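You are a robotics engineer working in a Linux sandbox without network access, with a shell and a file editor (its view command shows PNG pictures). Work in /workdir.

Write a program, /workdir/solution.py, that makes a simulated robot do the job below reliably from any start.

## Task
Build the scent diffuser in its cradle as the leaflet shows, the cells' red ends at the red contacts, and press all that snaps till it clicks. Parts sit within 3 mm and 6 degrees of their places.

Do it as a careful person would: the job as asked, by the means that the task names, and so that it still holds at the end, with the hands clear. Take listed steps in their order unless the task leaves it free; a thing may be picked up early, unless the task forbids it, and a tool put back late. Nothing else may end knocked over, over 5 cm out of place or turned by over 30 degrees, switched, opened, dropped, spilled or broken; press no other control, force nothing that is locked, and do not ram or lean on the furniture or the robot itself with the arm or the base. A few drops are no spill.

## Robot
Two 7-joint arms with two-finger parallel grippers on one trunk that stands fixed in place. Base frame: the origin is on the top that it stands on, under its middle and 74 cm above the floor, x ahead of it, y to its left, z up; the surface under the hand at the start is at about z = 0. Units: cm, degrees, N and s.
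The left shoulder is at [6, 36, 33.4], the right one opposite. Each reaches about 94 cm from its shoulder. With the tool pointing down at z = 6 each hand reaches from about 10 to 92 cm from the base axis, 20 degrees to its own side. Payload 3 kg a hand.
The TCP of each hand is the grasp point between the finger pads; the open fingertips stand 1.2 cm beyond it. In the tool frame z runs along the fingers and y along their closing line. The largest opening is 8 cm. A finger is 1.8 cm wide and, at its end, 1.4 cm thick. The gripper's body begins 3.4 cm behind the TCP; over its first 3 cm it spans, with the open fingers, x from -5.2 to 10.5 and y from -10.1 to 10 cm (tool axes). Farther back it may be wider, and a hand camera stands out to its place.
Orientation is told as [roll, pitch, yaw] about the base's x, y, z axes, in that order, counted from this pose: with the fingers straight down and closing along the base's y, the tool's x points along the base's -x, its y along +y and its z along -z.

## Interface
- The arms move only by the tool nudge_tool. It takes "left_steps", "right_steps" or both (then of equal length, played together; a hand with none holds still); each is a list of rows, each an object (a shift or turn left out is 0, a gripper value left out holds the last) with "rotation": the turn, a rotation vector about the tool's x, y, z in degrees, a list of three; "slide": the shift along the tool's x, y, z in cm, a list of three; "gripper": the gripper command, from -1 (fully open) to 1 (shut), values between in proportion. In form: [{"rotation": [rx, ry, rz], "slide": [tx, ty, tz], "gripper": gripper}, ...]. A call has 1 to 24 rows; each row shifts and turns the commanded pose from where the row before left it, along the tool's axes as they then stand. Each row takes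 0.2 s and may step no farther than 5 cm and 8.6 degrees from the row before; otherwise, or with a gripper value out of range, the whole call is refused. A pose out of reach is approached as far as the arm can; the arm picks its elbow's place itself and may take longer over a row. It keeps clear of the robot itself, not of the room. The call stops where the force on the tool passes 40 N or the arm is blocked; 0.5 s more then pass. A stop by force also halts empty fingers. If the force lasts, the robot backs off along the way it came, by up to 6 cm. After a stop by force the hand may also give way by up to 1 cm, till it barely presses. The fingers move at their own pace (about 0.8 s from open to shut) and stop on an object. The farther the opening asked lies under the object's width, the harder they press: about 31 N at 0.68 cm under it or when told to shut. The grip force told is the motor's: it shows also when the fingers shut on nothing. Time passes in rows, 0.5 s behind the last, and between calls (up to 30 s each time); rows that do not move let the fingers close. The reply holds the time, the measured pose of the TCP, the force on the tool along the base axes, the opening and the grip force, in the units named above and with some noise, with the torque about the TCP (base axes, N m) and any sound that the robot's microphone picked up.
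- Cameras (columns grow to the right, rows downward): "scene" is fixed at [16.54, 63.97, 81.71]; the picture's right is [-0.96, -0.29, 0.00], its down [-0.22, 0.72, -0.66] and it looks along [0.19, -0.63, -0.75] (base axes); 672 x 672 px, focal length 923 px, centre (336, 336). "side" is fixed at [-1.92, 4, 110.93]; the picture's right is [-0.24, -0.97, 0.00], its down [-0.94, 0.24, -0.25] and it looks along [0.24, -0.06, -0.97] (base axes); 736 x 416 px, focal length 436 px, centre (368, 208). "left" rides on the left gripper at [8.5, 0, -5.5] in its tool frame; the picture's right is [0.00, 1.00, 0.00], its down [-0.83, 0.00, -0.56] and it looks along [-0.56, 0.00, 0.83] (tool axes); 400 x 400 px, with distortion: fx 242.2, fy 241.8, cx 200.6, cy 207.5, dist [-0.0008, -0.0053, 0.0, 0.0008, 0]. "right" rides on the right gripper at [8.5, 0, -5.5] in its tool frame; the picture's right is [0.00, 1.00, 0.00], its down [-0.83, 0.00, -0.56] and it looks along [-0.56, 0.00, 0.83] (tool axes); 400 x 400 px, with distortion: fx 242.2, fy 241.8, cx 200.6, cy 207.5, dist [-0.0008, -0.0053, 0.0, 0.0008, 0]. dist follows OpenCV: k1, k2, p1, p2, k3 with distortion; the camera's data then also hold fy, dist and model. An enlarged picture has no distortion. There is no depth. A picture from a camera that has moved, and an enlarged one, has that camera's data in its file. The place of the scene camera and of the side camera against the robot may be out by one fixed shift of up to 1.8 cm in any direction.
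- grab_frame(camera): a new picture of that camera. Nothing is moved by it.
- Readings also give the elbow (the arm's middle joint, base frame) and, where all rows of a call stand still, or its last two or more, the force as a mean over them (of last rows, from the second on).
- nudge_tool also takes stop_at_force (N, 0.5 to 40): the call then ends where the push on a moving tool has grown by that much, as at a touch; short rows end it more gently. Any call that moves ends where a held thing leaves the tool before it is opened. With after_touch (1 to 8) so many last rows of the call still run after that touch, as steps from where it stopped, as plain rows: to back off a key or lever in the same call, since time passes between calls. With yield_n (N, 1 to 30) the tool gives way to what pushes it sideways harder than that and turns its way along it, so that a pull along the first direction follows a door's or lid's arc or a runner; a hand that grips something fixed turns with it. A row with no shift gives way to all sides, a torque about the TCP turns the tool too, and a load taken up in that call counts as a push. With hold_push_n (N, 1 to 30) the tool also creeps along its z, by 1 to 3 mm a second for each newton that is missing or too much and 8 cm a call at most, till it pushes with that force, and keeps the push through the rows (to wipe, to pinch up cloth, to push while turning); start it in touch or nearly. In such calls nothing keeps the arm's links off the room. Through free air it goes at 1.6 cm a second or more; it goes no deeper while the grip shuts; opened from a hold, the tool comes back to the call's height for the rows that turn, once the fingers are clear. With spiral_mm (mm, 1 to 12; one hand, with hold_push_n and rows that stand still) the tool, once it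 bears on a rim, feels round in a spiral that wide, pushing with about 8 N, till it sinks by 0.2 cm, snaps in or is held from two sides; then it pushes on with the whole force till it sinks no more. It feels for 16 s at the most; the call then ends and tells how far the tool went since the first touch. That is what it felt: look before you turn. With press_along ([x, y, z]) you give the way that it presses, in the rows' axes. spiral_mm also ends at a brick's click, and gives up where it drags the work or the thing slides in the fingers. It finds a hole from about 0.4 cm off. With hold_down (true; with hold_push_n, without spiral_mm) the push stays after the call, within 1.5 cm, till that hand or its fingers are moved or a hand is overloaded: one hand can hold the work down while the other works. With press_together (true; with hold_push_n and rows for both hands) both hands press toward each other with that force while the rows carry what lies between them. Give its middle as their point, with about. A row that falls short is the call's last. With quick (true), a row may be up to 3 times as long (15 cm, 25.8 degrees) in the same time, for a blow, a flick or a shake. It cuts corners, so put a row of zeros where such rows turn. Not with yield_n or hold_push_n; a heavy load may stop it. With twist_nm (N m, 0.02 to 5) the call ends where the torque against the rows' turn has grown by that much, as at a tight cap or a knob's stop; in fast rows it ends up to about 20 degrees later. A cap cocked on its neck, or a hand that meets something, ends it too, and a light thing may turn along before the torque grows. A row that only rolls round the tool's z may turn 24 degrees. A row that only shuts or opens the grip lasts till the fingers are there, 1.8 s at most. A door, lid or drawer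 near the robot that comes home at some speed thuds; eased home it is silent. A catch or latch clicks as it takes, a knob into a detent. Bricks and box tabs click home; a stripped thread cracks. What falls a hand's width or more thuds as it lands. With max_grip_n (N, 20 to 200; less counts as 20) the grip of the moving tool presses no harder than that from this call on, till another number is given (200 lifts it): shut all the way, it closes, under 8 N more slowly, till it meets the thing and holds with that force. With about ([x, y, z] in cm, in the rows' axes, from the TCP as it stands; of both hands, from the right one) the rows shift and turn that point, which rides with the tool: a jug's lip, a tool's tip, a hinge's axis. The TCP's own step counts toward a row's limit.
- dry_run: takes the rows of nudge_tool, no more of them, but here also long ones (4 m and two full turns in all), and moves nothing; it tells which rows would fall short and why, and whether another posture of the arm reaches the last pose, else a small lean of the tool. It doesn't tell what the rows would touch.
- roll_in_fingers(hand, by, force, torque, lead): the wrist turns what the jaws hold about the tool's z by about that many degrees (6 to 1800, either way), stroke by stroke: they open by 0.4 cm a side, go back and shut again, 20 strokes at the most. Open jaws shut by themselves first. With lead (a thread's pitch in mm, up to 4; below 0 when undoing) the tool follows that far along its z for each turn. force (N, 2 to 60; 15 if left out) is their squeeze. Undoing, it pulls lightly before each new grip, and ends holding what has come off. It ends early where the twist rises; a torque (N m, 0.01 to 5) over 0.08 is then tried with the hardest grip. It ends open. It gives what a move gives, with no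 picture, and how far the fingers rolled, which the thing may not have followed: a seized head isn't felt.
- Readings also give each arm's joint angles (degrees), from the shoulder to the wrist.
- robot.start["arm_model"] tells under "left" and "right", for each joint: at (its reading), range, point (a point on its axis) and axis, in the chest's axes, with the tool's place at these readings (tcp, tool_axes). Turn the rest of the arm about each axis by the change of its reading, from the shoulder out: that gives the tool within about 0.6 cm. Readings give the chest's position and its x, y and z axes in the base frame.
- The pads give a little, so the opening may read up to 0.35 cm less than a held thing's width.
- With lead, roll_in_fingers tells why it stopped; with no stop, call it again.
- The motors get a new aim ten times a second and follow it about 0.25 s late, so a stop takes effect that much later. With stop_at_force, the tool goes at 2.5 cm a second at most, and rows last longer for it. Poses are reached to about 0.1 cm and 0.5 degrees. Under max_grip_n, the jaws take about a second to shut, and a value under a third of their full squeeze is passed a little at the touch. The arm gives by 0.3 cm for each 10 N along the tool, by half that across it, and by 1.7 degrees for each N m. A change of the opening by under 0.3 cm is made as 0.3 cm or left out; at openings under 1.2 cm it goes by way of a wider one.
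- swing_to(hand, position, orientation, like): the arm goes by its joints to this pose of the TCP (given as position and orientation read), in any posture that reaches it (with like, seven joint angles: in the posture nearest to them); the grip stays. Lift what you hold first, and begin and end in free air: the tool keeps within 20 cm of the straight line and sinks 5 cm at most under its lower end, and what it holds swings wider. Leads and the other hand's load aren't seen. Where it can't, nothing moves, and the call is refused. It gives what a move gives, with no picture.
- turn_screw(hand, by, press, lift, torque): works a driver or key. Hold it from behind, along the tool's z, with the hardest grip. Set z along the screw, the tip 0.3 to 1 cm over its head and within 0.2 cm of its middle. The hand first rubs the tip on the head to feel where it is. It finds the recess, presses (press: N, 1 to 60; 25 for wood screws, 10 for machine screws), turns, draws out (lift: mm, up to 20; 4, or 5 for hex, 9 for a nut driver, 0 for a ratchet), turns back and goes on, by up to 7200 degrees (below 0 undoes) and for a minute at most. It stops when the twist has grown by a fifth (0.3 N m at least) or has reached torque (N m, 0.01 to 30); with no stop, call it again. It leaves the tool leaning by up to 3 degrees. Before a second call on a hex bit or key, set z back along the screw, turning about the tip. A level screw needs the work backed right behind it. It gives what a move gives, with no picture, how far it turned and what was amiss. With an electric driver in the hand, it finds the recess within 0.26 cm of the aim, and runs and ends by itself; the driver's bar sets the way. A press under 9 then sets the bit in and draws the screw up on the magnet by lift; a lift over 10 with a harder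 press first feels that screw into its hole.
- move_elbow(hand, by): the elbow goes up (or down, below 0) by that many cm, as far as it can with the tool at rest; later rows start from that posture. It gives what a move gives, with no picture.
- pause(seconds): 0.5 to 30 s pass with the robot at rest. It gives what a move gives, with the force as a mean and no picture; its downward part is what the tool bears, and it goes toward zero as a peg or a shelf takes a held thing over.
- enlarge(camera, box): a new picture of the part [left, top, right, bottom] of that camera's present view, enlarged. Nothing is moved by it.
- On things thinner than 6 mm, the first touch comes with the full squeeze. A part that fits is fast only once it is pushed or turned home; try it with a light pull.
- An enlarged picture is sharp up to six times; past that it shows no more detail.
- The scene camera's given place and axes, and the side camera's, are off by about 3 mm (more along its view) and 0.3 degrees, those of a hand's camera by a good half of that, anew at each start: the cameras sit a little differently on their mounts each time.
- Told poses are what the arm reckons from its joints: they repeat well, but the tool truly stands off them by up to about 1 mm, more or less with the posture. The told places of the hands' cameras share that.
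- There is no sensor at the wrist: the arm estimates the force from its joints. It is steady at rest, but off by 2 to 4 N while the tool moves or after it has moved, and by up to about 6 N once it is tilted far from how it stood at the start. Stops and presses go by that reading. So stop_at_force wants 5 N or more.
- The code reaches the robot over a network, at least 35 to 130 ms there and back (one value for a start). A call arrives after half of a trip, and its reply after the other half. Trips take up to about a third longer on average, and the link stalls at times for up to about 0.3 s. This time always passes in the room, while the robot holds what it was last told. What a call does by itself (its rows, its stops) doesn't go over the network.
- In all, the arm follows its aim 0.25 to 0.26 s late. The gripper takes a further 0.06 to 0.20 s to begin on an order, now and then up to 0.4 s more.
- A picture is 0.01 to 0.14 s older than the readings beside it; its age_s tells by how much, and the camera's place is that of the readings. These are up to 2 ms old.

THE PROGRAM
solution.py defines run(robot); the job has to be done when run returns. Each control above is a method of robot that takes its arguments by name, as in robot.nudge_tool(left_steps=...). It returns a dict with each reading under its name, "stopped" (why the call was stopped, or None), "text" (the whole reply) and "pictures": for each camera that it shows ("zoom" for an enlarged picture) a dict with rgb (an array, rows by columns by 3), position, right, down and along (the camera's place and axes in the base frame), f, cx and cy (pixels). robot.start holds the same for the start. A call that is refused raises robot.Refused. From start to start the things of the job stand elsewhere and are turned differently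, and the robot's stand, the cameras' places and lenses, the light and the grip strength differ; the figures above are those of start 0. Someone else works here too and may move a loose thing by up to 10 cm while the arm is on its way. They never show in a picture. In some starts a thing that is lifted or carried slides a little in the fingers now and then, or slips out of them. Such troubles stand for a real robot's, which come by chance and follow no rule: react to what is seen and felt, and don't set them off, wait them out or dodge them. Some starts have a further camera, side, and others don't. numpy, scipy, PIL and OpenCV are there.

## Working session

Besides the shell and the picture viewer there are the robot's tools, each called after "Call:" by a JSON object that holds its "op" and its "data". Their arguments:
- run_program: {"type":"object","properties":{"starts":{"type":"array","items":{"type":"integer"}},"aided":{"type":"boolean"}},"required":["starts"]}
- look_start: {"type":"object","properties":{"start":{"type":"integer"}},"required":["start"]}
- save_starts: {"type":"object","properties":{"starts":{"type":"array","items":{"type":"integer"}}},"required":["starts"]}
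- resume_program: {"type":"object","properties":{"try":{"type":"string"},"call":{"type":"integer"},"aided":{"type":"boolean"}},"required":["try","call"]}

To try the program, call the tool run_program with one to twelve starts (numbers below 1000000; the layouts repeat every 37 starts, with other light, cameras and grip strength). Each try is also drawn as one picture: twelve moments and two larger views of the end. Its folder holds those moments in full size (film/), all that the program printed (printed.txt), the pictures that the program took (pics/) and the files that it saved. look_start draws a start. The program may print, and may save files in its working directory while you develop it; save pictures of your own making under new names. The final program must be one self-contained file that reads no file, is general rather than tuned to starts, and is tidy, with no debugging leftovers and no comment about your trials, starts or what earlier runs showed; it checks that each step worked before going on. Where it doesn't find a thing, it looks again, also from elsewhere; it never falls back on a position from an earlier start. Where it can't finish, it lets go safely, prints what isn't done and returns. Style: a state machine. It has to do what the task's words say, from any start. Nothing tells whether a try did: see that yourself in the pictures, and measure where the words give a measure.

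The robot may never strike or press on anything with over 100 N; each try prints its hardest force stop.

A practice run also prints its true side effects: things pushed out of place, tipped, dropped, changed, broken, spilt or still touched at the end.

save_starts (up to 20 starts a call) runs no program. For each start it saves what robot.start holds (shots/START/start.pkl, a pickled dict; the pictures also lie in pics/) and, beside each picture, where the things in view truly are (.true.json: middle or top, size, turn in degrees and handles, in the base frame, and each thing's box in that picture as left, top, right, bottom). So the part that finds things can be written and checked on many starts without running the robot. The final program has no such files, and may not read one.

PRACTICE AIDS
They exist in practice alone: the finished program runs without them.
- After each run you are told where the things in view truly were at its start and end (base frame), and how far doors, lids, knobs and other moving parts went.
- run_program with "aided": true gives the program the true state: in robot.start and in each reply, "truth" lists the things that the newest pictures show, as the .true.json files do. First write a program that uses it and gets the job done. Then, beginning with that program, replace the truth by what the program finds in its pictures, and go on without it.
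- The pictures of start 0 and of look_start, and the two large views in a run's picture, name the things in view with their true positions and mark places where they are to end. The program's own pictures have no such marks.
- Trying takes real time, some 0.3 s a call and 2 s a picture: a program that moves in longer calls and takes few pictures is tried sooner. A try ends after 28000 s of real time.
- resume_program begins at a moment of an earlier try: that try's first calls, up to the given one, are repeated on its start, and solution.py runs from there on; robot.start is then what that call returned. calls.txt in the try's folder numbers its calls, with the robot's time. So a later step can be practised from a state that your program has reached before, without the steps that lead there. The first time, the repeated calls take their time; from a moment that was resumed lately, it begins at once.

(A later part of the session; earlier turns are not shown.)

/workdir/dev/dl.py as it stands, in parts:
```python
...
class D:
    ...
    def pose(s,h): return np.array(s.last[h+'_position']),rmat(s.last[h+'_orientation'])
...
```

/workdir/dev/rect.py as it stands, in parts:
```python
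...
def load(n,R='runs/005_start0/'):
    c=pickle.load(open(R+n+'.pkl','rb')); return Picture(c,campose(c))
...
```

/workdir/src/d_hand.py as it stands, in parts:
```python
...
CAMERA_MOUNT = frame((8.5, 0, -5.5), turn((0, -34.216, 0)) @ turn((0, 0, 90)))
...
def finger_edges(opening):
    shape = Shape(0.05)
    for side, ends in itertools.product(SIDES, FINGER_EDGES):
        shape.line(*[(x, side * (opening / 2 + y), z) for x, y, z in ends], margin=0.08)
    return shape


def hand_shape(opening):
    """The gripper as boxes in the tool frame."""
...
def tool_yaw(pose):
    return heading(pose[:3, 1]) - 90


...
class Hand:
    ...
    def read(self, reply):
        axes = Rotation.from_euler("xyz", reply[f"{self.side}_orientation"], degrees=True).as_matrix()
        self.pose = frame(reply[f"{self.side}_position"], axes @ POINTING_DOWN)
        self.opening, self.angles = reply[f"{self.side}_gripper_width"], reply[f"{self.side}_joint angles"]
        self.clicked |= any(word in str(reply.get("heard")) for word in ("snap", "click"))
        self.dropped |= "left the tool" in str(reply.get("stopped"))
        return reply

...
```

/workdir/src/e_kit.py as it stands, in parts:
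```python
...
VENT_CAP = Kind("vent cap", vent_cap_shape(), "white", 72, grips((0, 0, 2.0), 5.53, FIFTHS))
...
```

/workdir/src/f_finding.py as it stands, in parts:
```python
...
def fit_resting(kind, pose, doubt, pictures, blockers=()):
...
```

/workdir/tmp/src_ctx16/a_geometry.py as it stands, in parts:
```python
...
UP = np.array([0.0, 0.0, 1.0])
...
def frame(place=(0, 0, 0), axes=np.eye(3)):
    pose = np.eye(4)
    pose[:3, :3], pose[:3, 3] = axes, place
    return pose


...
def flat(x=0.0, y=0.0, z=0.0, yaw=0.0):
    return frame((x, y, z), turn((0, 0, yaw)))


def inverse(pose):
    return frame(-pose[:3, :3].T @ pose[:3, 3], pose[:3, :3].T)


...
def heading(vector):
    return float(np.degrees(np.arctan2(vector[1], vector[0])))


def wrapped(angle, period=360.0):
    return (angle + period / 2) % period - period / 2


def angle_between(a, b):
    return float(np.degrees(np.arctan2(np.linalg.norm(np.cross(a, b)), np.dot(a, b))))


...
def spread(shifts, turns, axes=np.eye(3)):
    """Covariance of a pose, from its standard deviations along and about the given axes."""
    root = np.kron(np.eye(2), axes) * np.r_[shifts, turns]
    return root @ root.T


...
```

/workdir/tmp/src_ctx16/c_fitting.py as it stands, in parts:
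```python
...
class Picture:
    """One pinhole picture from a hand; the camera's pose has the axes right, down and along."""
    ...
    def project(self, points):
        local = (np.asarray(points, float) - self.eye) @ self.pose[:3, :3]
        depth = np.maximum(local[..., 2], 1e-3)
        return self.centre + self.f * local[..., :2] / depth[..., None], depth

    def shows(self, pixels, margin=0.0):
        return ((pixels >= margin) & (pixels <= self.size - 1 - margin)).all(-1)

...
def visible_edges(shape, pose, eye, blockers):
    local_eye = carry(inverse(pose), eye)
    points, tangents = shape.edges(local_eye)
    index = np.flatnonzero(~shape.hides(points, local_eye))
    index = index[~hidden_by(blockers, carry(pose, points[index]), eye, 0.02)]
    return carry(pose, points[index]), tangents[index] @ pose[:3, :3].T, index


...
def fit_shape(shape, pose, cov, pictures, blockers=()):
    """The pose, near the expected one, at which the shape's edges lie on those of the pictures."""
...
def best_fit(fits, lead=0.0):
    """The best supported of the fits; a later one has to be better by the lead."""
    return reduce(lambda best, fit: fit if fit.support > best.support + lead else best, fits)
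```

Call:
{"op": "run_program", "data": {"starts": [5001,5004,5007,5010,5013,5016,5019,5022,5025,5028,5031,5034]}}

```text
start 5001: the program ran to its end; ended at 1508 s after 1610 calls; force stops 0; side effects: none; picture: runs/076_start5001/film.png
truly, at the start (base frame, cm): diffuser chassis middle [18.3, 14.0, 1.6], turned -35.0 degrees; small fan middle [18.0, -17.1, 0.5], turned 142.0 degrees; circuit board middle [15.6, -0.6, 1.4], turned 58.0 degrees; filter pad middle [36.4, -8.2, 0.5], turned -69.0 degrees; scented tube bundle middle [50.2, -38.7, 3.4], turned 106.0 degrees; fan retainer middle [36.9, -29.6, 0.5], turned 128.0 degrees; fan retainer middle [24.3, -10.9, 0.5], turned 139.0 degrees; battery cell middle [45.7, 8.2, 0.7], turned 79.0 degrees; battery cell middle [50.9, 10.0, 0.7], turned 72.0 degrees; diffuser cover middle [24.6, -47.4, 1.7], turned -38.0 degrees; battery hatch middle [45.2, -13.7, 0.8], turned 71.0 degrees; speed knob middle [41.1, -1.9, 0.8], turned -43.0 degrees; green key cap middle [16.2, -8.0, 0.6], turned -54.0 degrees; red key cap middle [50.3, -6.1, 0.6], turned -61.0 degrees; turret cup middle [35.4, -61.7, 1.7], turned -95.0 degrees; clear sleeve middle [44.7, -27.6, 2.8], turned -61.0 degrees
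truly, at the end (base frame, cm): diffuser chassis middle [29.6, -15.9, 2.2], turned -90.0 degrees; small fan middle [29.6, -21.4, 2.6], turned 90.0 degrees; circuit board middle [29.6, -16.0, 4.0], turned -90.0 degrees; filter pad middle [29.6, -21.4, 4.9], turned 69.0 degrees; scented tube bundle middle [29.6, -21.4, 8.9], turned -162.0 degrees; fan retainer middle [31.2, -23.0, 3.6], turned -37.0 degrees; fan retainer middle [28.0, -19.8, 3.6], turned 157.0 degrees; battery cell middle [28.5, -10.3, 2.9], turned -89.0 degrees; battery cell middle [30.7, -10.3, 2.9], turned -89.0 degrees; diffuser cover middle [29.6, -15.9, 3.2], turned -90.0 degrees; battery hatch middle [29.6, -10.3, 4.8], turned 90.0 degrees; speed knob middle [30.4, -16.0, 5.3], turned -89.0 degrees; green key cap middle [28.3, -14.9, 5.1], turned 96.0 degrees; red key cap middle [28.3, -17.1, 5.1], turned -166.0 degrees; turret cup middle [29.5, -21.4, 6.1], turned -18.0 degrees; clear sleeve middle [29.5, -21.4, 9.7], turned -102.0 degrees
cell, set_down: the hand was stopped on its way
cell, set_down: the hand was stopped on its way
tube bundle, carry: the hand was stopped on its way
The diffuser is built.

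start 5004: the program ran to its end; ended at 1731 s after 1643 calls; force stops 0; side effects: none; picture: runs/076_start5004/film.png
truly, at the start (base frame, cm): diffuser chassis middle [13.4, 21.0, 1.6], turned -165.0 degrees; small fan middle [12.3, -4.7, 0.5], turned -112.0 degrees; circuit board middle [27.3, 14.5, 1.4], turned -25.0 degrees; filter pad middle [41.1, -4.3, 0.5], turned 72.0 degrees; scented tube bundle middle [39.2, -36.4, 3.4], turned 88.0 degrees; fan retainer middle [49.2, -15.8, 0.5], turned 93.0 degrees; fan retainer middle [36.1, -1.2, 0.5], turned 47.0 degrees; battery cell middle [37.7, 6.9, 0.7], turned 180.0 degrees; battery cell middle [47.2, -1.5, 0.7], turned -72.0 degrees; diffuser cover middle [29.3, -27.4, 1.7], turned -176.0 degrees; battery hatch middle [47.9, 14.3, 0.8], turned -170.0 degrees; speed knob middle [21.5, -5.9, 0.8], turned -15.0 degrees; green key cap middle [58.8, -40.2, 0.6], turned 117.0 degrees; red key cap middle [23.5, -35.5, 0.6], turned -113.0 degrees; turret cup middle [32.4, -51.1, 1.7], turned -107.0 degrees; clear sleeve middle [49.5, -31.0, 2.8], turned 164.0 degrees
truly, at the end (base frame, cm): diffuser chassis middle [29.5, -6.0, 2.2], turned -90.0 degrees; circuit board middle [29.5, -6.0, 4.0], turned -90.0 degrees; filter pad middle [29.4, -11.6, 4.9], turned 168.0 degrees; scented tube bundle middle [29.4, -11.5, 8.9], turned -90.0 degrees; fan retainer middle [27.9, -9.9, 3.6], turned -42.0 degrees; battery cell middle [28.4, -0.4, 2.9], turned -91.0 degrees; battery cell middle [30.6, -0.4, 2.9], turned -90.0 degrees; diffuser cover middle [29.5, -6.0, 3.2], turned -90.0 degrees; battery hatch middle [29.5, -0.4, 4.8], turned 90.0 degrees; speed knob middle [30.3, -6.0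, 5.3], turned 165.0 degrees; green key cap middle [28.2, -4.9, 5.1], turned -137.0 degrees; red key cap middle [28.2, -7.1, 5.1], turned -69.0 degrees; turret cup middle [29.5, -11.5, 6.1], turned -162.0 degrees; clear sleeve middle [29.5, -11.5, 9.7], turned -110.0 degrees; vent cap middle [29.5, -11.5, 13.5], turned 54.0 degrees
fan retainer, grasp: the fingers didn't get the part
red key cap, grasp: the fingers didn't get round the part
filter pad, carry: the hand was stopped on its way
The diffuser is built.

start 5007: the program ran to its end; ended at 1363 s after 1394 calls; force stops 0; side effects: none; picture: runs/076_start5007/film.png
truly, at the start (base frame, cm): diffuser chassis middle [17.7, 23.1, 1.6], turned -139.0 degrees; small fan middle [36.1, 41.0, 0.5], turned -7.0 degrees; circuit board middle [44.0, 53.8, 1.4], turned 54.0 degrees; filter pad middle [14.5, 5.9, 0.5], turned -23.0 degrees; scented tube bundle middle [33.3, -20.1, 3.4], turned 125.0 degrees; fan retainer middle [35.2, 26.2, 0.5], turned -8.0 degrees; fan retainer middle [43.2, 43.3, 0.5], turned -179.0 degrees; battery cell middle [43.3, 20.4, 0.7], turned 23.0 degrees; battery cell middle [51.5, 15.0, 0.7], turned 146.0 degrees; diffuser cover middle [19.0, -17.5, 1.7], turned 143.0 degrees; battery hatch middle [31.8, 50.7, 0.8], turned 24.0 degrees; speed knob middle [38.2, 12.8, 0.8], turned 63.0 degrees; green key cap middle [38.0, 18.2, 0.6], turned -8.0 degrees; red key cap middle [44.1, 15.7, 0.6], turned 45.0 degrees; turret cup middle [61.4, -19.5, 1.7], turned -42.0 degrees; clear sleeve middle [43.9, -7.8, 2.8], turned 161.0 degrees
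truly, at the end (base frame, cm): diffuser chassis middle [29.5, 13.9, 2.2], turned -90.0 degrees; small fan middle [29.4, 8.5, 2.6], turned -180.0 degrees; circuit board middle [29.5, 14.0, 4.0], turned -90.0 degrees; filter pad middle [29.4, 8.5, 4.9], turned -83.0 degrees; scented tube bundle middle [29.4, 8.5, 8.9], turned -18.0 degrees; fan retainer middle [27.9, 10.0, 3.6], turned 67.0 degrees; fan retainer middle [31.1, 6.8, 3.6], turned 91.0 degrees; battery cell middle [30.6, 19.5, 2.9], turned -90.0 degrees; battery cell middle [28.4, 19.5, 2.9], turned -90.0 degrees; diffuser cover middle [29.5, 13.9, 3.2], turned -90.0 degrees; battery hatch middle [29.5, 19.5, 4.8], turned -90.0 degrees; speed knob middle [30.3, 14.0, 5.3], turned 77.0 degrees; green key cap middle [28.2, 15.1, 5.1], turned -83.0 degrees; red key cap middle [28.2, 12.9, 5.1], turned 76.0 degrees; turret cup middle [29.5, 8.4, 6.1], turned -18.0 degrees; clear sleeve middle [29.5, 8.4, 9.7], turned 150.0 degrees
tube bundle, carry: the hand was stopped on its way
The diffuser is built.

start 5010: the program ran to its end; ended at 1345 s after 1463 calls; force stops 0; side effects: none; picture: runs/076_start5010/film.png
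truly, at the start (base frame, cm): diffuser chassis middle [29.1, 18.3, 1.6], turned -91.0 degrees; small fan middle [21.1, 6.8, 0.5], turned 90.0 degrees; circuit board middle [55.8, 24.7, 1.4], turned -26.0 degrees; filter pad middle [47.8, -41.6, 0.5], turned 165.0 degrees; scented tube bundle middle [48.5, -28.2, 3.4], turned 119.0 degrees; fan retainer middle [47.0, 32.2, 0.5], turned 113.0 degrees; fan retainer middle [26.7, 34.2, 0.5], turned -128.0 degrees; battery cell middle [40.7, 14.7, 0.7], turned -110.0 degrees; battery cell middle [44.9, -5.2, 0.7], turned 162.0 degrees; diffuser cover middle [34.6, -26.5, 1.7], turned -155.0 degrees; battery hatch middle [51.5, 16.6, 0.8], turned -35.0 degrees; speed knob middle [50.1, 1.5, 0.8], turned 127.0 degrees; green key cap middle [22.5, -25.7, 0.6], turned -58.0 degrees; red key cap middle [43.9, 4.1, 0.6], turned 76.0 degrees; turret cup middle [19.7, -42.4, 1.7], turned 28.0 degrees; clear sleeve middle [44.2, -11.2, 2.8], turned 21.0 degrees
truly, at the end (base frame, cm): diffuser chassis middle [29.5, -6.0, 2.2], turned -90.0 degrees; small fan middle [29.4, -11.5, 2.6], turned 90.0 degrees; circuit board middle [29.5, -6.1, 4.0], turned -90.0 degrees; filter pad middle [29.4, -11.6, 4.9], turned -131.0 degrees; scented tube bundle middle [29.4, -11.5, 8.9], turned -162.0 degrees; battery cell middle [30.6, -0.4, 2.9], turned -90.0 degrees; battery cell middle [28.4, -0.4, 3.0], turned -91.0 degrees; diffuser cover middle [29.5, -6.0, 3.2], turned -90.0 degrees; battery hatch middle [29.5, -0.4, 4.8], turned -90.0 degrees; speed knob middle [30.3, -6.1, 5.3], turned -54.0 degrees; green key cap middle [28.2, -5.0, 5.1], turned 17.0 degrees; turret cup middle [29.4, -11.5, 6.1], turned 126.0 degrees; clear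 sleeve middle [29.4, -11.5, 9.7], turned -103.0 degrees; vent cap middle [29.4, -11.5, 13.5], turned 126.0 degrees
fan retainer, carry: the hand was stopped on its way
battery hatch, align: the part has slid in the fingers
battery hatch, align: the part has slid in the fingers
The diffuser is built.

start 5013: the program ran to its end; ended at 1580 s after 1676 calls; force stops 0; side effects: none; picture: runs/076_start5013/film.png
truly, at the start (base frame, cm): diffuser chassis middle [29.0, 27.0, 1.6], turned 40.0 degrees; small fan middle [39.4, 6.0, 0.5], turned -63.0 degrees; circuit board middle [49.8, 34.1, 1.4], turned -171.0 degrees; filter pad middle [12.5, -1.3, 0.5], turned -173.0 degrees; scented tube bundle middle [47.1, -24.0, 3.4], turned 88.0 degrees; fan retainer middle [39.5, 37.6, 0.5], turned -176.0 degrees; fan retainer middle [41.2, 26.6, 0.5], turned -33.0 degrees; battery cell middle [51.3, 10.6, 0.7], turned 3.0 degrees; battery cell middle [52.7, 22.1, 0.7], turned 158.0 degrees; diffuser cover middle [31.1, -22.8, 1.7], turned -96.0 degrees; battery hatch middle [42.7, 46.2, 0.8], turned -51.0 degrees; speed knob middle [14.7, 7.7, 0.8], turned 67.0 degrees; green key cap middle [42.1, 13.8, 0.6], turned 2.0 degrees; red key cap middle [21.4, -25.9, 0.6], turned 68.0 degrees; turret cup middle [8.9, -13.1, 1.7], turned 158.0 degrees; clear sleeve middle [50.4, -6.9, 2.8], turned -27.0 degrees
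truly, at the end (base frame, cm): diffuser chassis middle [29.5, 4.0, 2.2], turned -90.0 degrees; small fan middle [29.6, -1.5, 2.6], turned -90.0 degrees; circuit board middle [29.5, 4.0, 4.0], turned -90.0 degrees; filter pad middle [29.6, -1.5, 4.9], turned 154.0 degrees; scented tube bundle middle [29.5, -1.6, 8.9], turned 55.0 degrees; fan retainer middle [27.9, 0.1, 3.6], turned 168.0 degrees; fan retainer middle [31.1, -3.1, 3.6], turned -95.0 degrees; battery cell middle [30.6, 9.6, 2.9], turned -90.0 degrees; battery cell middle [28.4, 9.6, 2.9], turned -89.0 degrees; diffuser cover middle [29.5, 4.0, 3.2], turned -90.0 degrees; battery hatch middle [29.5, 9.6, 4.8], turned -89.0 degrees; speed knob middle [30.3, 4.0, 5.3], turned 20.0 degrees; green key cap middle [28.2, 5.1, 5.1], turned 62.0 degrees; red key cap middle [28.2, 2.9, 5.1], turned -52.0 degrees; turret cup middle [29.6, -1.5, 6.1], turned -18.0 degrees; clear sleeve middle [29.6, -1.5, 9.7], turned 100.0 degrees
fan retainer, approach: the fan retainer is not where it was
cell, carry: the hand was stopped on its way
cell, carry: the hand was stopped on its way
vent cap, put_back: the hand was stopped on its way
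The diffuser is built.

start 5016: the program ran to its end; ended at 1531 s after 1571 calls; force stops 0; side effects: none; picture: runs/076_start5016/film.png
truly, at the start (base frame, cm): diffuser chassis middle [26.0, 29.6, 1.6], turned 54.0 degrees; small fan middle [42.3, 22.5, 0.5], turned 140.0 degrees; circuit board middle [22.5, 49.0, 1.4], turned -24.0 degrees; filter pad middle [52.2, -3.7, 0.5], turned 8.0 degrees; scented tube bundle middle [40.8, -18.5, 3.4], turned 93.0 degrees; fan retainer middle [36.1, 24.3, 0.5], turned 40.0 degrees; fan retainer middle [19.3, 11.9, 0.5], turned 29.0 degrees; battery cell middle [41.2, 36.8, 0.7], turned -29.0 degrees; battery cell middle [51.6, 29.0, 1.4], turned -90.0 degrees; diffuser cover middle [30.0, -19.1, 1.7], turned -113.0 degrees; battery hatch middle [49.0, 43.4, 0.8], turned -153.0 degrees; speed knob middle [32.3, 44.1, 0.8], turned 127.0 degrees; green key cap middle [25.8, 1.5, 0.6], turned 101.0 degrees; red key cap middle [31.2, -1.3, 0.6], turned 137.0 degrees; turret cup middle [50.7, 21.7, 1.7], turned 174.0 degrees; clear sleeve middle [47.9, 5.3, 2.8], turned -108.0 degrees
truly, at the end (base frame, cm): diffuser chassis middle [29.5, 14.0, 2.2], turned -90.0 degrees; small fan middle [29.5, 8.5, 2.6], turned -180.0 degrees; circuit board middle [29.6, 14.1, 4.0], turned -90.0 degrees; filter pad middle [29.5, 8.5, 4.9], turned 50.0 degrees; scented tube bundle middle [29.6, 8.6, 8.9], turned -163.0 degrees; fan retainer middle [31.1, 6.9, 3.6], turned -22.0 degrees; fan retainer middle [27.9, 10.1, 3.6], turned -61.0 degrees; battery cell middle [30.7, 19.6, 2.9], turned -89.0 degrees; battery cell middle [28.5, 19.6, 2.9], turned -89.0 degrees; diffuser cover middle [29.5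, 14.0, 3.2], turned -90.0 degrees; battery hatch middle [29.5, 19.6, 4.8], turned -90.0 degrees; speed knob middle [30.4, 14.1, 5.3], turned 112.0 degrees; green key cap middle [28.3, 15.2, 5.1], turned 146.0 degrees; red key cap middle [28.3, 13.0, 5.1], turned 123.0 degrees; turret cup middle [29.6, 8.5, 6.1], turned 126.0 degrees; clear sleeve middle [29.6, 8.5, 9.7], turned 157.0 degrees
clear sleeve, approach: the clear sleeve is not where it was
clear sleeve, approach: no way to the place
The diffuser is built.

start 5019: the program ran to its end; ended at 1644 s after 1590 calls; force stops 0; side effects: none; picture: runs/076_start5019/film.png
truly, at the start (base frame, cm): diffuser chassis middle [11.3, 23.0, 1.6], turned -171.0 degrees; small fan middle [30.3, 31.3, 0.5], turned -167.0 degrees; circuit board middle [24.4, 46.0, 1.4], turned -169.0 degrees; filter pad middle [56.8, -23.9, 0.5], turned 93.0 degrees; scented tube bundle middle [40.6, -22.6, 3.4], turned 98.0 degrees; fan retainer middle [20.7, -1.5, 0.5], turned 103.0 degrees; fan retainer middle [23.0, 12.0, 0.5], turned 95.0 degrees; battery cell middle [39.9, 18.8, 0.7], turned 149.0 degrees; battery cell middle [40.5, 9.6, 0.7], turned -77.0 degrees; diffuser cover middle [14.5, -10.2, 1.7], turned 159.0 degrees; battery hatch middle [40.3, 39.0, 0.8], turned 103.0 degrees; speed knob middle [41.6, 24.4, 0.8], turned -129.0 degrees; green key cap middle [53.7, -5.6, 0.6], turned 21.0 degrees; red key cap middle [30.6, 18.9, 0.6], turned -17.0 degrees; turret cup middle [28.8, -39.8, 1.7], turned -166.0 degrees; clear sleeve middle [43.6, -4.1, 2.8], turned -41.0 degrees
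truly, at the end (base frame, cm): diffuser chassis middle [29.5, 4.1, 2.2], turned -90.0 degrees; small fan middle [29.6, -1.5, 2.6], turned -90.0 degrees; circuit board middle [29.6, 4.0, 4.0], turned -89.0 degrees; filter pad middle [29.6, -1.4, 4.9], turned -154.0 degrees; scented tube bundle middle [29.6, -1.5, 8.9], turned 125.0 degrees; battery cell middle [28.4, 9.7, 2.9], turned -91.0 degrees; battery cell middle [30.6, 9.7, 2.9], turned -90.0 degrees; diffuser cover middle [29.5, 4.1, 3.2], turned -90.0 degrees; battery hatch middle [29.6, 9.7, 4.8], turned 90.0 degrees; speed knob middle [30.4, 4.0, 5.3], turned 21.0 degrees; turret cup middle [29.5, -1.4, 6.1], turned -90.0 degrees; clear sleeve middle [29.5, -1.4, 9.7], turned -81.0 degrees; vent cap middle [29.5, -1.4, 13.5], turned 54.0 degrees; wedge cap middle [33.3, 73.2, 1.0], turned -70.0 degrees; wedge cap middle [33.5, 66.6, 1.0], turned -125.0 degrees
chassis, grasp: the fingers didn't get round the part
chassis, carry: the part is gone from the fingers
chassis, set_down: the hand was stopped on its way
chassis, carry: the hand was stopped on its way
The diffuser is built.

start 5022: the program ran to its end; ended at 1375 s after 1446 calls; force stops 0; side effects: none; picture: runs/076_start5022/film.png
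truly, at the start (base frame, cm): diffuser chassis middle [41.6, 40.5, 1.6], turned -155.0 degrees; small fan middle [13.4, 0.5, 0.5], turned -152.0 degrees; circuit board middle [34.1, 13.2, 1.4], turned -13.0 degrees; filter pad middle [34.1, 1.3, 0.5], turned -65.0 degrees; scented tube bundle middle [37.1, -25.9, 3.4], turned 123.0 degrees; fan retainer middle [32.6, -5.0, 0.5], turned 113.0 degrees; fan retainer middle [32.5, 22.4, 0.5], turned -45.0 degrees; battery cell middle [27.5, 16.8, 0.7], turned -133.0 degrees; battery cell middle [56.1, 24.0, 0.7], turned 97.0 degrees; diffuser cover middle [21.9, -27.7, 1.7], turned 163.0 degrees; battery hatch middle [35.3, 28.4, 0.8], turned 113.0 degrees; speed knob middle [15.7, 9.9, 0.8], turned 40.0 degrees; green key cap middle [31.2, 6.8, 0.6], turned 5.0 degrees; red key cap middle [40.8, -19.1, 0.6], turned 170.0 degrees; turret cup middle [42.3, -33.7, 1.7], turned -93.0 degrees; clear sleeve middle [42.2, 0.7, 2.8], turned 75.0 degrees
truly, at the end (base frame, cm): diffuser chassis middle [24.5, -0.9, 2.2], turned -90.0 degrees; small fan middle [24.6, -6.5, 2.6], turned -90.0 degrees; circuit board middle [24.6, -0.9, 4.0], turned -90.0 degrees; filter pad middle [24.7, -6.4, 4.9], turned -86.0 degrees; scented tube bundle middle [24.6, -6.5, 8.9], turned 127.0 degrees; battery cell middle [25.6, 4.6, 2.9], turned -90.0 degrees; battery cell middle [23.5, 4.6, 2.9], turned -90.0 degrees; diffuser cover middle [24.5, -1.0, 3.2], turned -89.0 degrees; battery hatch middle [24.5, 4.6, 4.8], turned 91.0 degrees; speed knob middle [25.4, -1.0, 5.3], turned 69.0 degrees; green key cap middle [23.3, 0.2, 5.1], turned 110.0 degrees; red key cap middle [23.3, -2.0, 5.1], turned -175.0 degrees; turret cup middle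 [24.6, -6.4, 6.1], turned -90.0 degrees; clear sleeve middle [24.6, -6.5, 9.7], turned -23.0 degrees; vent cap middle [24.6, -6.5, 13.5], turned 55.0 degrees
speed knob, approach: the speed knob is not where it was
The diffuser is built.

start 5025: the program ran to its end; ended at 1443 s after 1467 calls; force stops 0; side effects: none; picture: runs/076_start5025/film.png
truly, at the start (base frame, cm): diffuser chassis middle [24.5, 34.1, 1.6], turned 29.0 degrees; small fan middle [38.4, 28.2, 0.5], turned -46.0 degrees; circuit board middle [35.4, 4.1, 1.4], turned -73.0 degrees; filter pad middle [22.0, -17.5, 0.5], turned -158.0 degrees; scented tube bundle middle [48.5, -29.9, 3.4], turned 109.0 degrees; fan retainer middle [34.4, -2.6, 0.5], turned -175.0 degrees; fan retainer middle [20.6, 16.7, 0.5], turned -143.0 degrees; battery cell middle [32.7, 16.1, 0.7], turned 5.0 degrees; battery cell middle [41.7, 22.5, 0.7], turned -167.0 degrees; diffuser cover middle [8.7, -20.2, 1.7], turned -178.0 degrees; battery hatch middle [52.5, 31.9, 0.8], turned -65.0 degrees; speed knob middle [33.9, -9.4, 0.8], turned -8.0 degrees; green key cap middle [15.0, -4.3, 0.6], turned -145.0 degrees; red key cap middle [8.2, 16.2, 0.6], turned -130.0 degrees; turret cup middle [29.0, -30.6, 1.7], turned -14.0 degrees; clear sleeve middle [44.0, -15.3, 2.8], turned 46.0 degrees
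truly, at the end (base frame, cm): diffuser chassis middle [24.5, -1.0, 2.2], turned -90.0 degrees; small fan middle [24.5, -6.5, 2.6], turned -90.0 degrees; circuit board middle [24.5, -1.0, 4.0], turned -90.0 degrees; filter pad middle [24.6, -6.4, 4.9], turned -56.0 degrees; scented tube bundle middle [24.6, -6.4, 8.9], turned -162.0 degrees; fan retainer middle [26.1, -8.1, 3.6], turned 154.0 degrees; battery cell middle [25.6, 4.6, 3.0], turned -90.0 degrees; battery cell middle [23.4, 4.6, 2.9], turned -90.0 degrees; diffuser cover middle [24.5, -1.0, 3.2], turned -90.0 degrees; battery hatch middle [24.5, 4.6, 4.8], turned -90.0 degrees; speed knob middle [25.3, -1.0, 5.3], turned -24.0 degrees; green key cap middle [23.2, 0.1, 5.1], turned -25.0 degrees; red key cap middle [23.3, -2.1, 5.1], turned 52.0 degrees; turret cup middle [24.5, -6.5, 6.1], turned 126.0 degrees; clear sleeve middle [24.5, -6.5, 9.7], turned -133.0 degrees; vent cap middle [24.5, -6.5, 13.5], turned -162.0 degrees
The diffuser is built.

start 5028: the program ran to its end; ended at 1529 s after 1528 calls; force stops 0; side effects: none; picture: runs/076_start5028/film.png
truly, at the start (base frame, cm): diffuser chassis middle [23.7, 31.1, 1.6], turned -101.0 degrees; small fan middle [39.6, -1.6, 0.5], turned 137.0 degrees; circuit board middle [35.5, 31.8, 1.4], turned 107.0 degrees; filter pad middle [11.8, -14.2, 0.5], turned -142.0 degrees; scented tube bundle middle [44.1, -38.7, 3.4], turned 96.0 degrees; fan retainer middle [20.5, 5.3, 0.5], turned 101.0 degrees; fan retainer middle [43.0, 3.6, 0.5], turned -112.0 degrees; battery cell middle [29.5, 17.2, 0.7], turned 14.0 degrees; battery cell middle [52.8, 12.9, 0.7], turned -61.0 degrees; diffuser cover middle [35.8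, -29.3, 1.7], turned -13.0 degrees; battery hatch middle [28.9, 10.7, 0.8], turned 22.0 degrees; speed knob middle [52.3, 19.5, 0.8], turned 6.0 degrees; green key cap middle [17.5, -2.1, 0.6], turned -144.0 degrees; red key cap middle [22.2, -30.6, 0.6], turned 118.0 degrees; turret cup middle [57.4, -38.2, 1.7], turned -9.0 degrees; clear sleeve middle [50.0, -2.3, 2.8], turned -165.0 degrees
truly, at the end (base frame, cm): diffuser chassis middle [29.5, -6.0, 2.2], turned -90.0 degrees; small fan middle [29.4, -11.6, 2.6], turned 90.0 degrees; circuit board middle [29.4, -6.1, 4.0], turned -90.0 degrees; scented tube bundle middle [29.5, -11.6, 8.9], turned 126.0 degrees; fan retainer middle [27.9, -9.9, 3.6], turned 11.0 degrees; fan retainer middle [31.1, -13.1, 3.6], turned 143.0 degrees; battery cell middle [30.6, -0.4, 2.9], turned -90.0 degrees; battery cell middle [28.4, -0.4, 2.9], turned -89.0 degrees; diffuser cover middle [29.5, -6.0, 3.2], turned -90.0 degrees; battery hatch middle [29.5, -0.4, 4.8], turned -90.0 degrees; speed knob middle [30.2, -6.1, 5.3], turned -85.0 degrees; green key cap middle [28.1, -5.0, 5.1], turned -68.0 degrees; red key cap middle [28.2, -7.2, 5.1], turned 74.0 degrees; turret cup middle [29.4, -11.5, 6.1], turned 54.0 degrees; clear sleeve middle [29.4, -11.5, 9.7], turned 85.0 degrees; vent cap middle [29.4, -11.5, 13.5], turned 126.0 degrees
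filter pad, carry: the hand was stopped on its way
The diffuser is built.

start 5031: the program ran to its end; ended at 1271 s after 1339 calls; force stops 1, the hardest at 40 N; side effects: none; picture: runs/076_start5031/film.png
truly, at the start (base frame, cm): diffuser chassis middle [23.8, -7.7, 1.6], turned -6.0 degrees; small fan middle [48.6, -26.6, 0.5], turned 57.0 degrees; circuit board middle [20.5, -25.6, 1.4], turned -157.0 degrees; filter pad middle [41.7, -17.2, 0.5], turned 136.0 degrees; scented tube bundle middle [40.0, -53.5, 3.4], turned 74.0 degrees; fan retainer middle [31.7, 4.5, 0.5], turned -66.0 degrees; fan retainer middle [37.3, -29.0, 0.5], turned -120.0 degrees; battery cell middle [36.9, -3.8, 0.7], turned 132.0 degrees; battery cell middle [43.5, 11.6, 0.7], turned -179.0 degrees; diffuser cover middle [15.0, -59.4, 1.7], turned -24.0 degrees; battery hatch middle [49.9, 0.1, 0.8], turned 54.0 degrees; speed knob middle [27.0, 3.7, 0.8], turned -75.0 degrees; green key cap middle [24.2, -38.8, 0.6], turned 172.0 degrees; red key cap middle [58.6, -46.9, 0.6], turned 107.0 degrees; turret cup middle [43.4, -38.7, 1.7], turned 42.0 degrees; clear sleeve middle [47.9, -63.8, 2.8], turned 0.0 degrees
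truly, at the end (base frame, cm): diffuser chassis middle [29.6, -26.0, 2.2], turned -90.0 degrees; small fan middle [29.5, -31.5, 2.6], turned 0.0 degrees; circuit board middle [29.5, -26.0, 4.0], turned -90.0 degrees; filter pad middle [29.5, -31.5, 4.9], turned -108.0 degrees; scented tube bundle middle [29.6, -31.5, 8.9], turned 54.0 degrees; fan retainer middle [31.2, -33.1, 3.6], turned -156.0 degrees; battery cell middle [28.5, -20.4, 2.9], turned -90.0 degrees; battery cell middle [30.7, -20.4, 2.9], turned -90.0 degrees; diffuser cover middle [29.6, -26.0, 3.2], turned -90.0 degrees; battery hatch middle [29.5, -20.4, 4.8], turned -90.0 degrees; speed knob middle [30.3, -26.0, 5.3], turned 75.0 degrees; green key cap middle [28.2, -24.9, 5.1], turned 112.0 degrees; red key cap middle [28.2, -27.1, 5.1], turned -133.0 degrees; turret cup middle [29.6, -31.5, 6.1], turned 54.0 degrees; clear sleeve middle [29.6, -31.5, 9.7], turned -31.0 degrees; vent cap middle [29.6, -31.5, 13.5], turned -18.0 degrees
circuit board, grasp: the fingers didn't get round the part
The diffuser is built.

start 5034: the program ran to its end; ended at 1833 s after 1889 calls; force stops 0; side effects: none; picture: runs/076_start5034/film.png
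truly, at the start (base frame, cm): diffuser chassis middle [32.4, 31.6, 1.6], turned -98.0 degrees; small fan middle [42.1, 5.5, 0.5], turned 0.0 degrees; circuit board middle [41.1, 34.3, 1.4], turned 114.0 degrees; filter pad middle [29.6, -11.4, 0.5], turned 29.0 degrees; scented tube bundle middle [31.4, -25.4, 3.4], turned 108.0 degrees; fan retainer middle [34.9, 0.3, 0.5], turned 117.0 degrees; fan retainer middle [32.3, 10.1, 0.5], turned -18.0 degrees; battery cell middle [42.2, -2.7, 0.7], turned 62.0 degrees; battery cell middle [46.8, 12.6, 0.7], turned -122.0 degrees; diffuser cover middle [14.0, 4.1, 1.7], turned -84.0 degrees; battery hatch middle [3.6, 15.4, 0.8], turned 5.0 degrees; speed knob middle [11.2, -15.2, 0.8], turned 25.0 degrees; green key cap middle [31.1, 3.2, 0.6], turned 3.0 degrees; red key cap middle [19.7, -16.4, 0.6], turned 5.0 degrees; turret cup middle [20.5, -34.4, 1.7], turned -90.0 degrees; clear sleeve middle [42.6, -13.3, 2.8], turned 109.0 degrees
truly, at the end (base frame, cm): diffuser chassis middle [24.5, 4.0, 2.2], turned -90.0 degrees; small fan middle [24.5, -1.5, 2.6], turned 90.0 degrees; circuit board middle [24.6, 4.0, 4.0], turned -90.0 degrees; filter pad middle [24.6, -1.5, 4.9], turned 146.0 degrees; scented tube bundle middle [24.6, -1.5, 8.9], turned 126.0 degrees; battery cell middle [25.6, 9.6, 2.9], turned -91.0 degrees; battery cell middle [23.4, 9.6, 2.9], turned -90.0 degrees; diffuser cover middle [24.5, 4.0, 3.2], turned -90.0 degrees; battery hatch middle [24.5, 9.6, 4.8], turned -90.0 degrees; speed knob middle [25.4, 4.0, 5.3], turned -50.0 degrees; green key cap middle [23.3, 5.1, 5.1], turned 108.0 degrees; red key cap middle [23.3, 2.9, 5.1], turned -26.0 degrees; turret cup middle [24.5,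 -1.5, 6.1], turned 126.0 degrees; clear sleeve middle [24.5, -1.5, 9.7], turned -105.0 degrees; vent cap middle [24.5, -1.5, 13.5], turned 134.0 degrees; parts tray middle [32.0, 66.5, 1.2], turned -90.0 degrees
filter pad, carry: the hand was stopped on its way
vent cap, carry: the hand was stopped on its way
vent cap, put_back: the hand was stopped on its way
The diffuser is built.
```

View /workdir/runs/076_start5034/film.png

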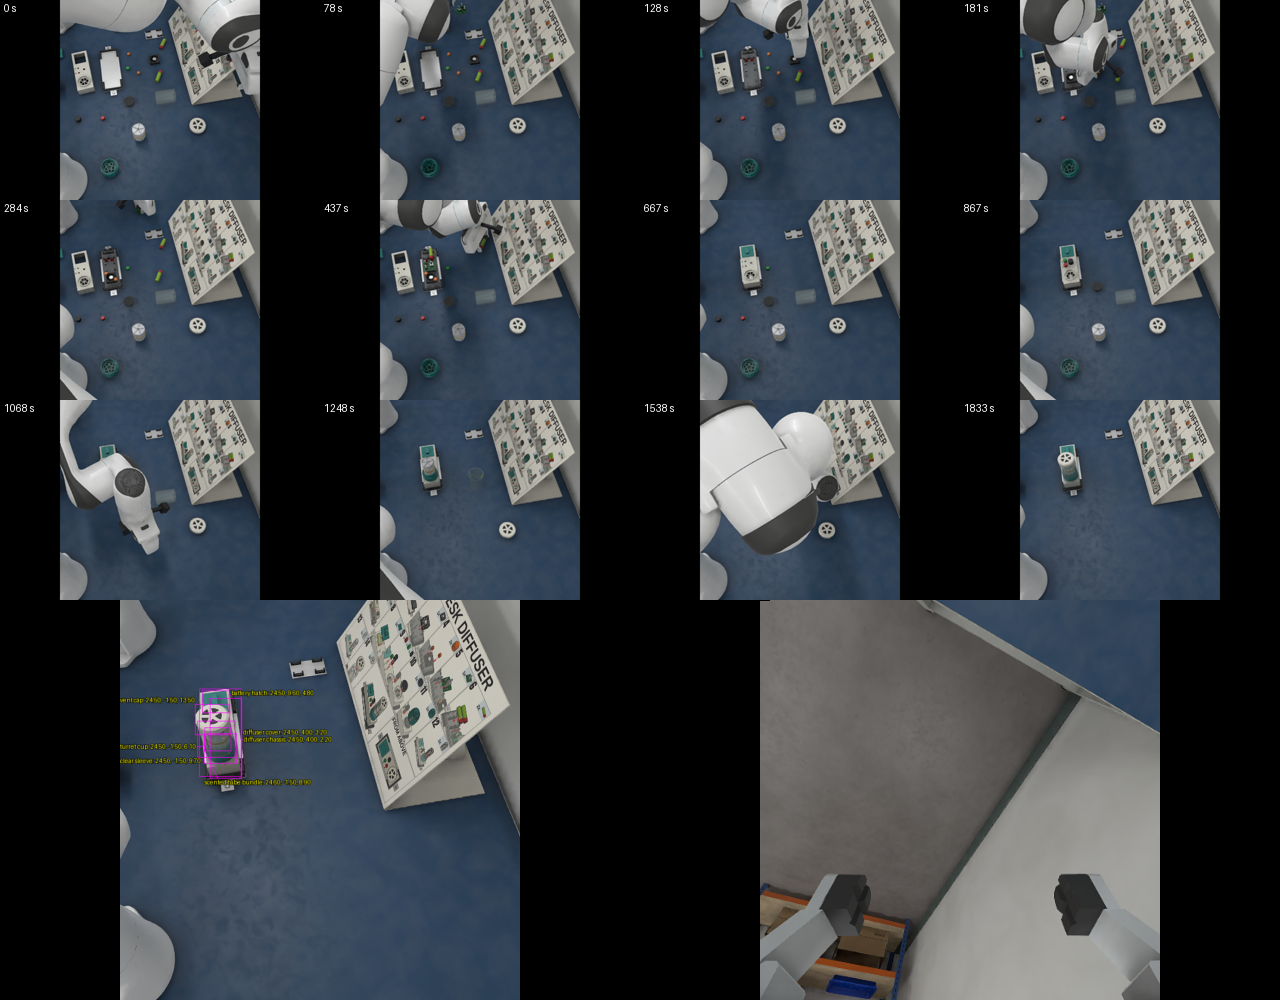

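```bash
cd /workdir; sed -n '/^def vent_cap_shape/,$p' src/b_shapes.py; sed -n '/^def cup_shape/,/^def bundle/p' src/b_shapes.py; sed -n '/^def fit_resting/,/^def /p' src/*.py; ls runs/076_start5034/pics | grep zoom.png | sort -n | tail -60 | cut -d_ -f1 | tr '\n' ' '; awk '$4=="pause"{printf "%s ", $1}' runs/076_start5034/calls.txt
```

```text
def vent_cap_shape():
    profile = [(0, 0), (2.4, 0), (2.4, 0.7), (2.766, 0.7), (2.766, 1.69), (2.466, 2.0), (0, 2.0)]
    shape = Shape(0.12).lathe(profile, rims=(3, 4, 5))
    for b in SIDES:
        fivefold(shape, [(0.68, b * 0.13), (1.35, b * 0.62)], 2.0)
    for k in range(5):
        shape.arc(1.67, 2.0, start=72 * k - 19, end=72 * k + 19)
    return shape

def cup_shape():
    profile = [(0, 0), (2.75, 0), (2.75, 1.89), (2.45, 1.89), (2.45, 3.15), (2.355, 3.29), (2.25, 3.29),
               (2.146, 3.13), (2.146, 1.7), (0, 1.7)]
    shape = Shape(0.15).lathe(profile, rims=range(1, 8))
    for k in range(5):
        shape.arc(0.645, 1.89, polar(1.13, 72 * k)).arc(0.34, 1.89, polar(1.13, 72 * k))
    return shape


def bundle_shape():
def fit_resting(kind, pose, doubt, pictures, blockers=()):
    pose = levelled(kind, pose)
    shape, spin, variants = kind.shape, 15 * doubt, [np.eye(4)]
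    if kind is BUNDLE and lies(pose):
        shape = toppled_bundle_shape()
        variants = [end @ flat(z=along) for end in (np.eye(4), END_OVER_END) for along in (0, -0.8, 0.8, -1.6, 1.6)]
    elif lies(pose):
        middle, turns = flat(z=kind.height / 2), sorted(range(-80, 81, 20), key=abs)
        variants = [middle @ frame(axes=turn((by, 0, 0))) @ inverse(middle) for by in turns]
    elif kind.period == 72:
        spin, variants = 7, [flat(yaw=by) for by in (0, 18, 36, -18)]
    elif kind.period == 0:
        spin = 0.01
    cov = spread((doubt, doubt, 0.06), (0.15, 0.15, spin))
    return best_fit(fit_shape(shape, pose @ variant, cov, pictures, blockers) for variant in variants)


def whichever_way_up(kind, fit, pictures, blockers):
1760 1761 1762 1763 1813 1814 1815 1816 1826 1827 1828 1829 1843 1844 1845 1846 1853 1854 1855 1856 1857 1858 1859 1860 1861 1862 1867 1868 1869 1870 1871 1872 1873 1874 1875 1876 1894 1895 1896 1897 1911 1912 1913 1914 1921 1922 1923 1924 1925 1926 1927 1928 1932 1933 1934 1935 1936 1937 1938 1939 74 133 190 236 297 362 409 465 502 571 614 674 739 786 831 879 890 960 1019 1058 1116 1189 1236 1277 1287 1355 1423 1490 1589 1636 1681 1777 1845 
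```

Call:
{"op": "save_starts", "data": {"starts": [5034]}}

```text
shots/5034: start.pkl, pics/000_scene.true.json, pics/000_right.true.json, pics/000_left.true.json, pics/000_side.true.json
```

```bash
cd /workdir && cat > dev/t_5034.py <<'EOF'
import sys,json,pickle,glob
exec(''.join(open(f).read() for f in sorted(glob.glob('/workdir/src/*.py'))))
np.set_printoptions(precision=2,suppress=True,linewidth=200)
S=pickle.load(open('/workdir/shots/5034/start.pkl','rb'))
class R: start=S
H=Hand(R,'right')
def data(n):
    d=json.load(open(f'/workdir/runs/076_start5034/pics/{n:03d}_zoom.json')); d={k:np.array(v) if isinstance(v,list) else v for k,v in d.items()}
    d['rgb']=cv2.imread(f'/workdir/runs/076_start5034/pics/{n:03d}_zoom.png')[:,:,::-1].copy(); return d
def pic(n,mount,opening=8):
    d=data(n); axes=Rotation.from_matrix(np.c_[d["right"],d["down"],d["along"]]).as_matrix()
    tool=frame(d["position"]-H.camera_shift,axes)@inverse(CAMERA_MOUNT)
    return Picture(d,tool@mount,(hand_shape(opening),tool))
P=[pic(n,CAMERA_MOUNT) for n in(5,6)]; tool=P[0].hand[1]; along=tool[:3,:3]@CAMERA_MOUNT[:3,2]
cov=spread([.1]*3,[.12]*3); cov[:3,:3]+=np.outer(along,along)*.04
F=fit_shape(finger_edges(8),tool,cov,P); M=inverse(F.pose)@tool@CAMERA_MOUNT; print(F.support)
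def draw(P,pose):
    row=[]
    for p in P:
        im=p.rgb[:,:,::-1].copy(); u=p.project(visible_edges(VENT_CAP.shape,pose,p.eye,[p.hand])[0])[0]
        for q in u[p.shows(u)]: cv2.circle(im,(int(q[0]),int(q[1])),2,(0,0,255),-1)
        row.append(cv2.resize(im,(250,250)))
    return np.hstack([np.vstack(row[:2]),np.vstack(row[2:])])
P=[pic(n,M) for n in range(1894,1898)]; tool=P[0].hand[1]; print(tool[:3,3],tool_yaw(tool),angle_between(tool[:3,2],-UP))
F=best_fit(fit_resting(VENT_CAP,flat(*(tool[:2,3]+d),0,0),.7,P,[P[0].hand]) for d in[(0,0),(1,0),(-1,0),(0,1),(0,-1)]); print(F.support,F.pose[:3,3],heading(F.pose[:3,0]))
for y in range(0,72,6):
    G=fit_resting(VENT_CAP,F.pose@flat(yaw=y),.25,P,[P[0].hand]); print(y,round(G.support,2),round(wrapped(heading(G.pose[:3,0]),72),1),end=' | ')
ims=[draw(P,F.pose)]
for n in(1911,1932):
    P=[pic(k,M,5.4) for k in range(n,n+4)]; tool=P[0].hand[1]; print('\n',tool[:3,3],tool_yaw(tool),wrapped(tool_yaw(tool),18),angle_between(tool[:3,2],-UP))
    fits=[]
    for y in range(0,72,4):
        G=fit_shape(VENT_CAP.shape,flat(*(tool[:3,3]-2.05*UP),y),spread((.15,.1,.1),(.5,.7,1.5),tool[:3,:3]),P,[P[0].hand]); fits.append(G); print(y,round(G.support,2),round(heading(G.pose[:3,0]),1),end=' | ')
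    ims.append(draw(P,best_fit(fits).pose))
cv2.imwrite('/workdir/tmp/v.png',np.hstack(ims))
EOF
python dev/t_5034.py
```

```text
0.8899469971656799
[ 47.37 -26.54   6.07] 8.326458777595647 0.26456667849408916
0.8392263650894165 [ 47.35 -26.49  -0.11] 8.338293546146417
0 0.7 0.3 | 6 0.84 8.3 | 12 0.84 8.3 | 18 0.7 0.3 | 24 0.84 8.3 | 30 0.84 8.3 | 36 0.71 2.1 | 42 0.84 8.3 | 48 0.84 8.3 | 54 0.71 2.1 | 60 0.84 8.3 | 66 0.84 8.3 | 
 [ 47.34 -26.53   3.89] 8.254073657180768 8.254073657180768 0.2434596271459325
0 0.68 0.0 | 4 0.81 8.2 | 8 0.82 8.4 | 12 0.81 8.5 | 16 0.68 16.1 | 20 0.67 20.1 | 24 0.67 24.1 | 28 0.67 27.8 | 32 0.67 32.9 | 36 0.65 36.0 | 40 0.65 39.5 | 44 0.65 43.3 | 48 0.65 48.5 | 52 0.65 52.9 | 56 0.66 56.1 | 60 0.66 59.5 | 64 0.67 64.4 | 68 0.68 68.2 | 
 [24.46 -1.56 15.65] -234.13822938923258 -0.13822938923257766 0.13182077360458588
0 0.67 -0.2 | 4 0.65 3.9 | 8 0.64 7.9 | 12 0.65 13.0 | 16 0.63 15.6 | 20 0.63 19.1 | 24 0.64 24.9 | 28 0.64 29.7 | 32 0.64 31.0 | 36 0.64 36.4 | 40 0.65 39.0 | 44 0.65 44.2 | 48 0.65 47.6 | 52 0.66 51.9 | 56 0.66 55.7 | 60 0.81 61.9 | 64 0.8 62.0 | 68 0.67 68.0 | 
```

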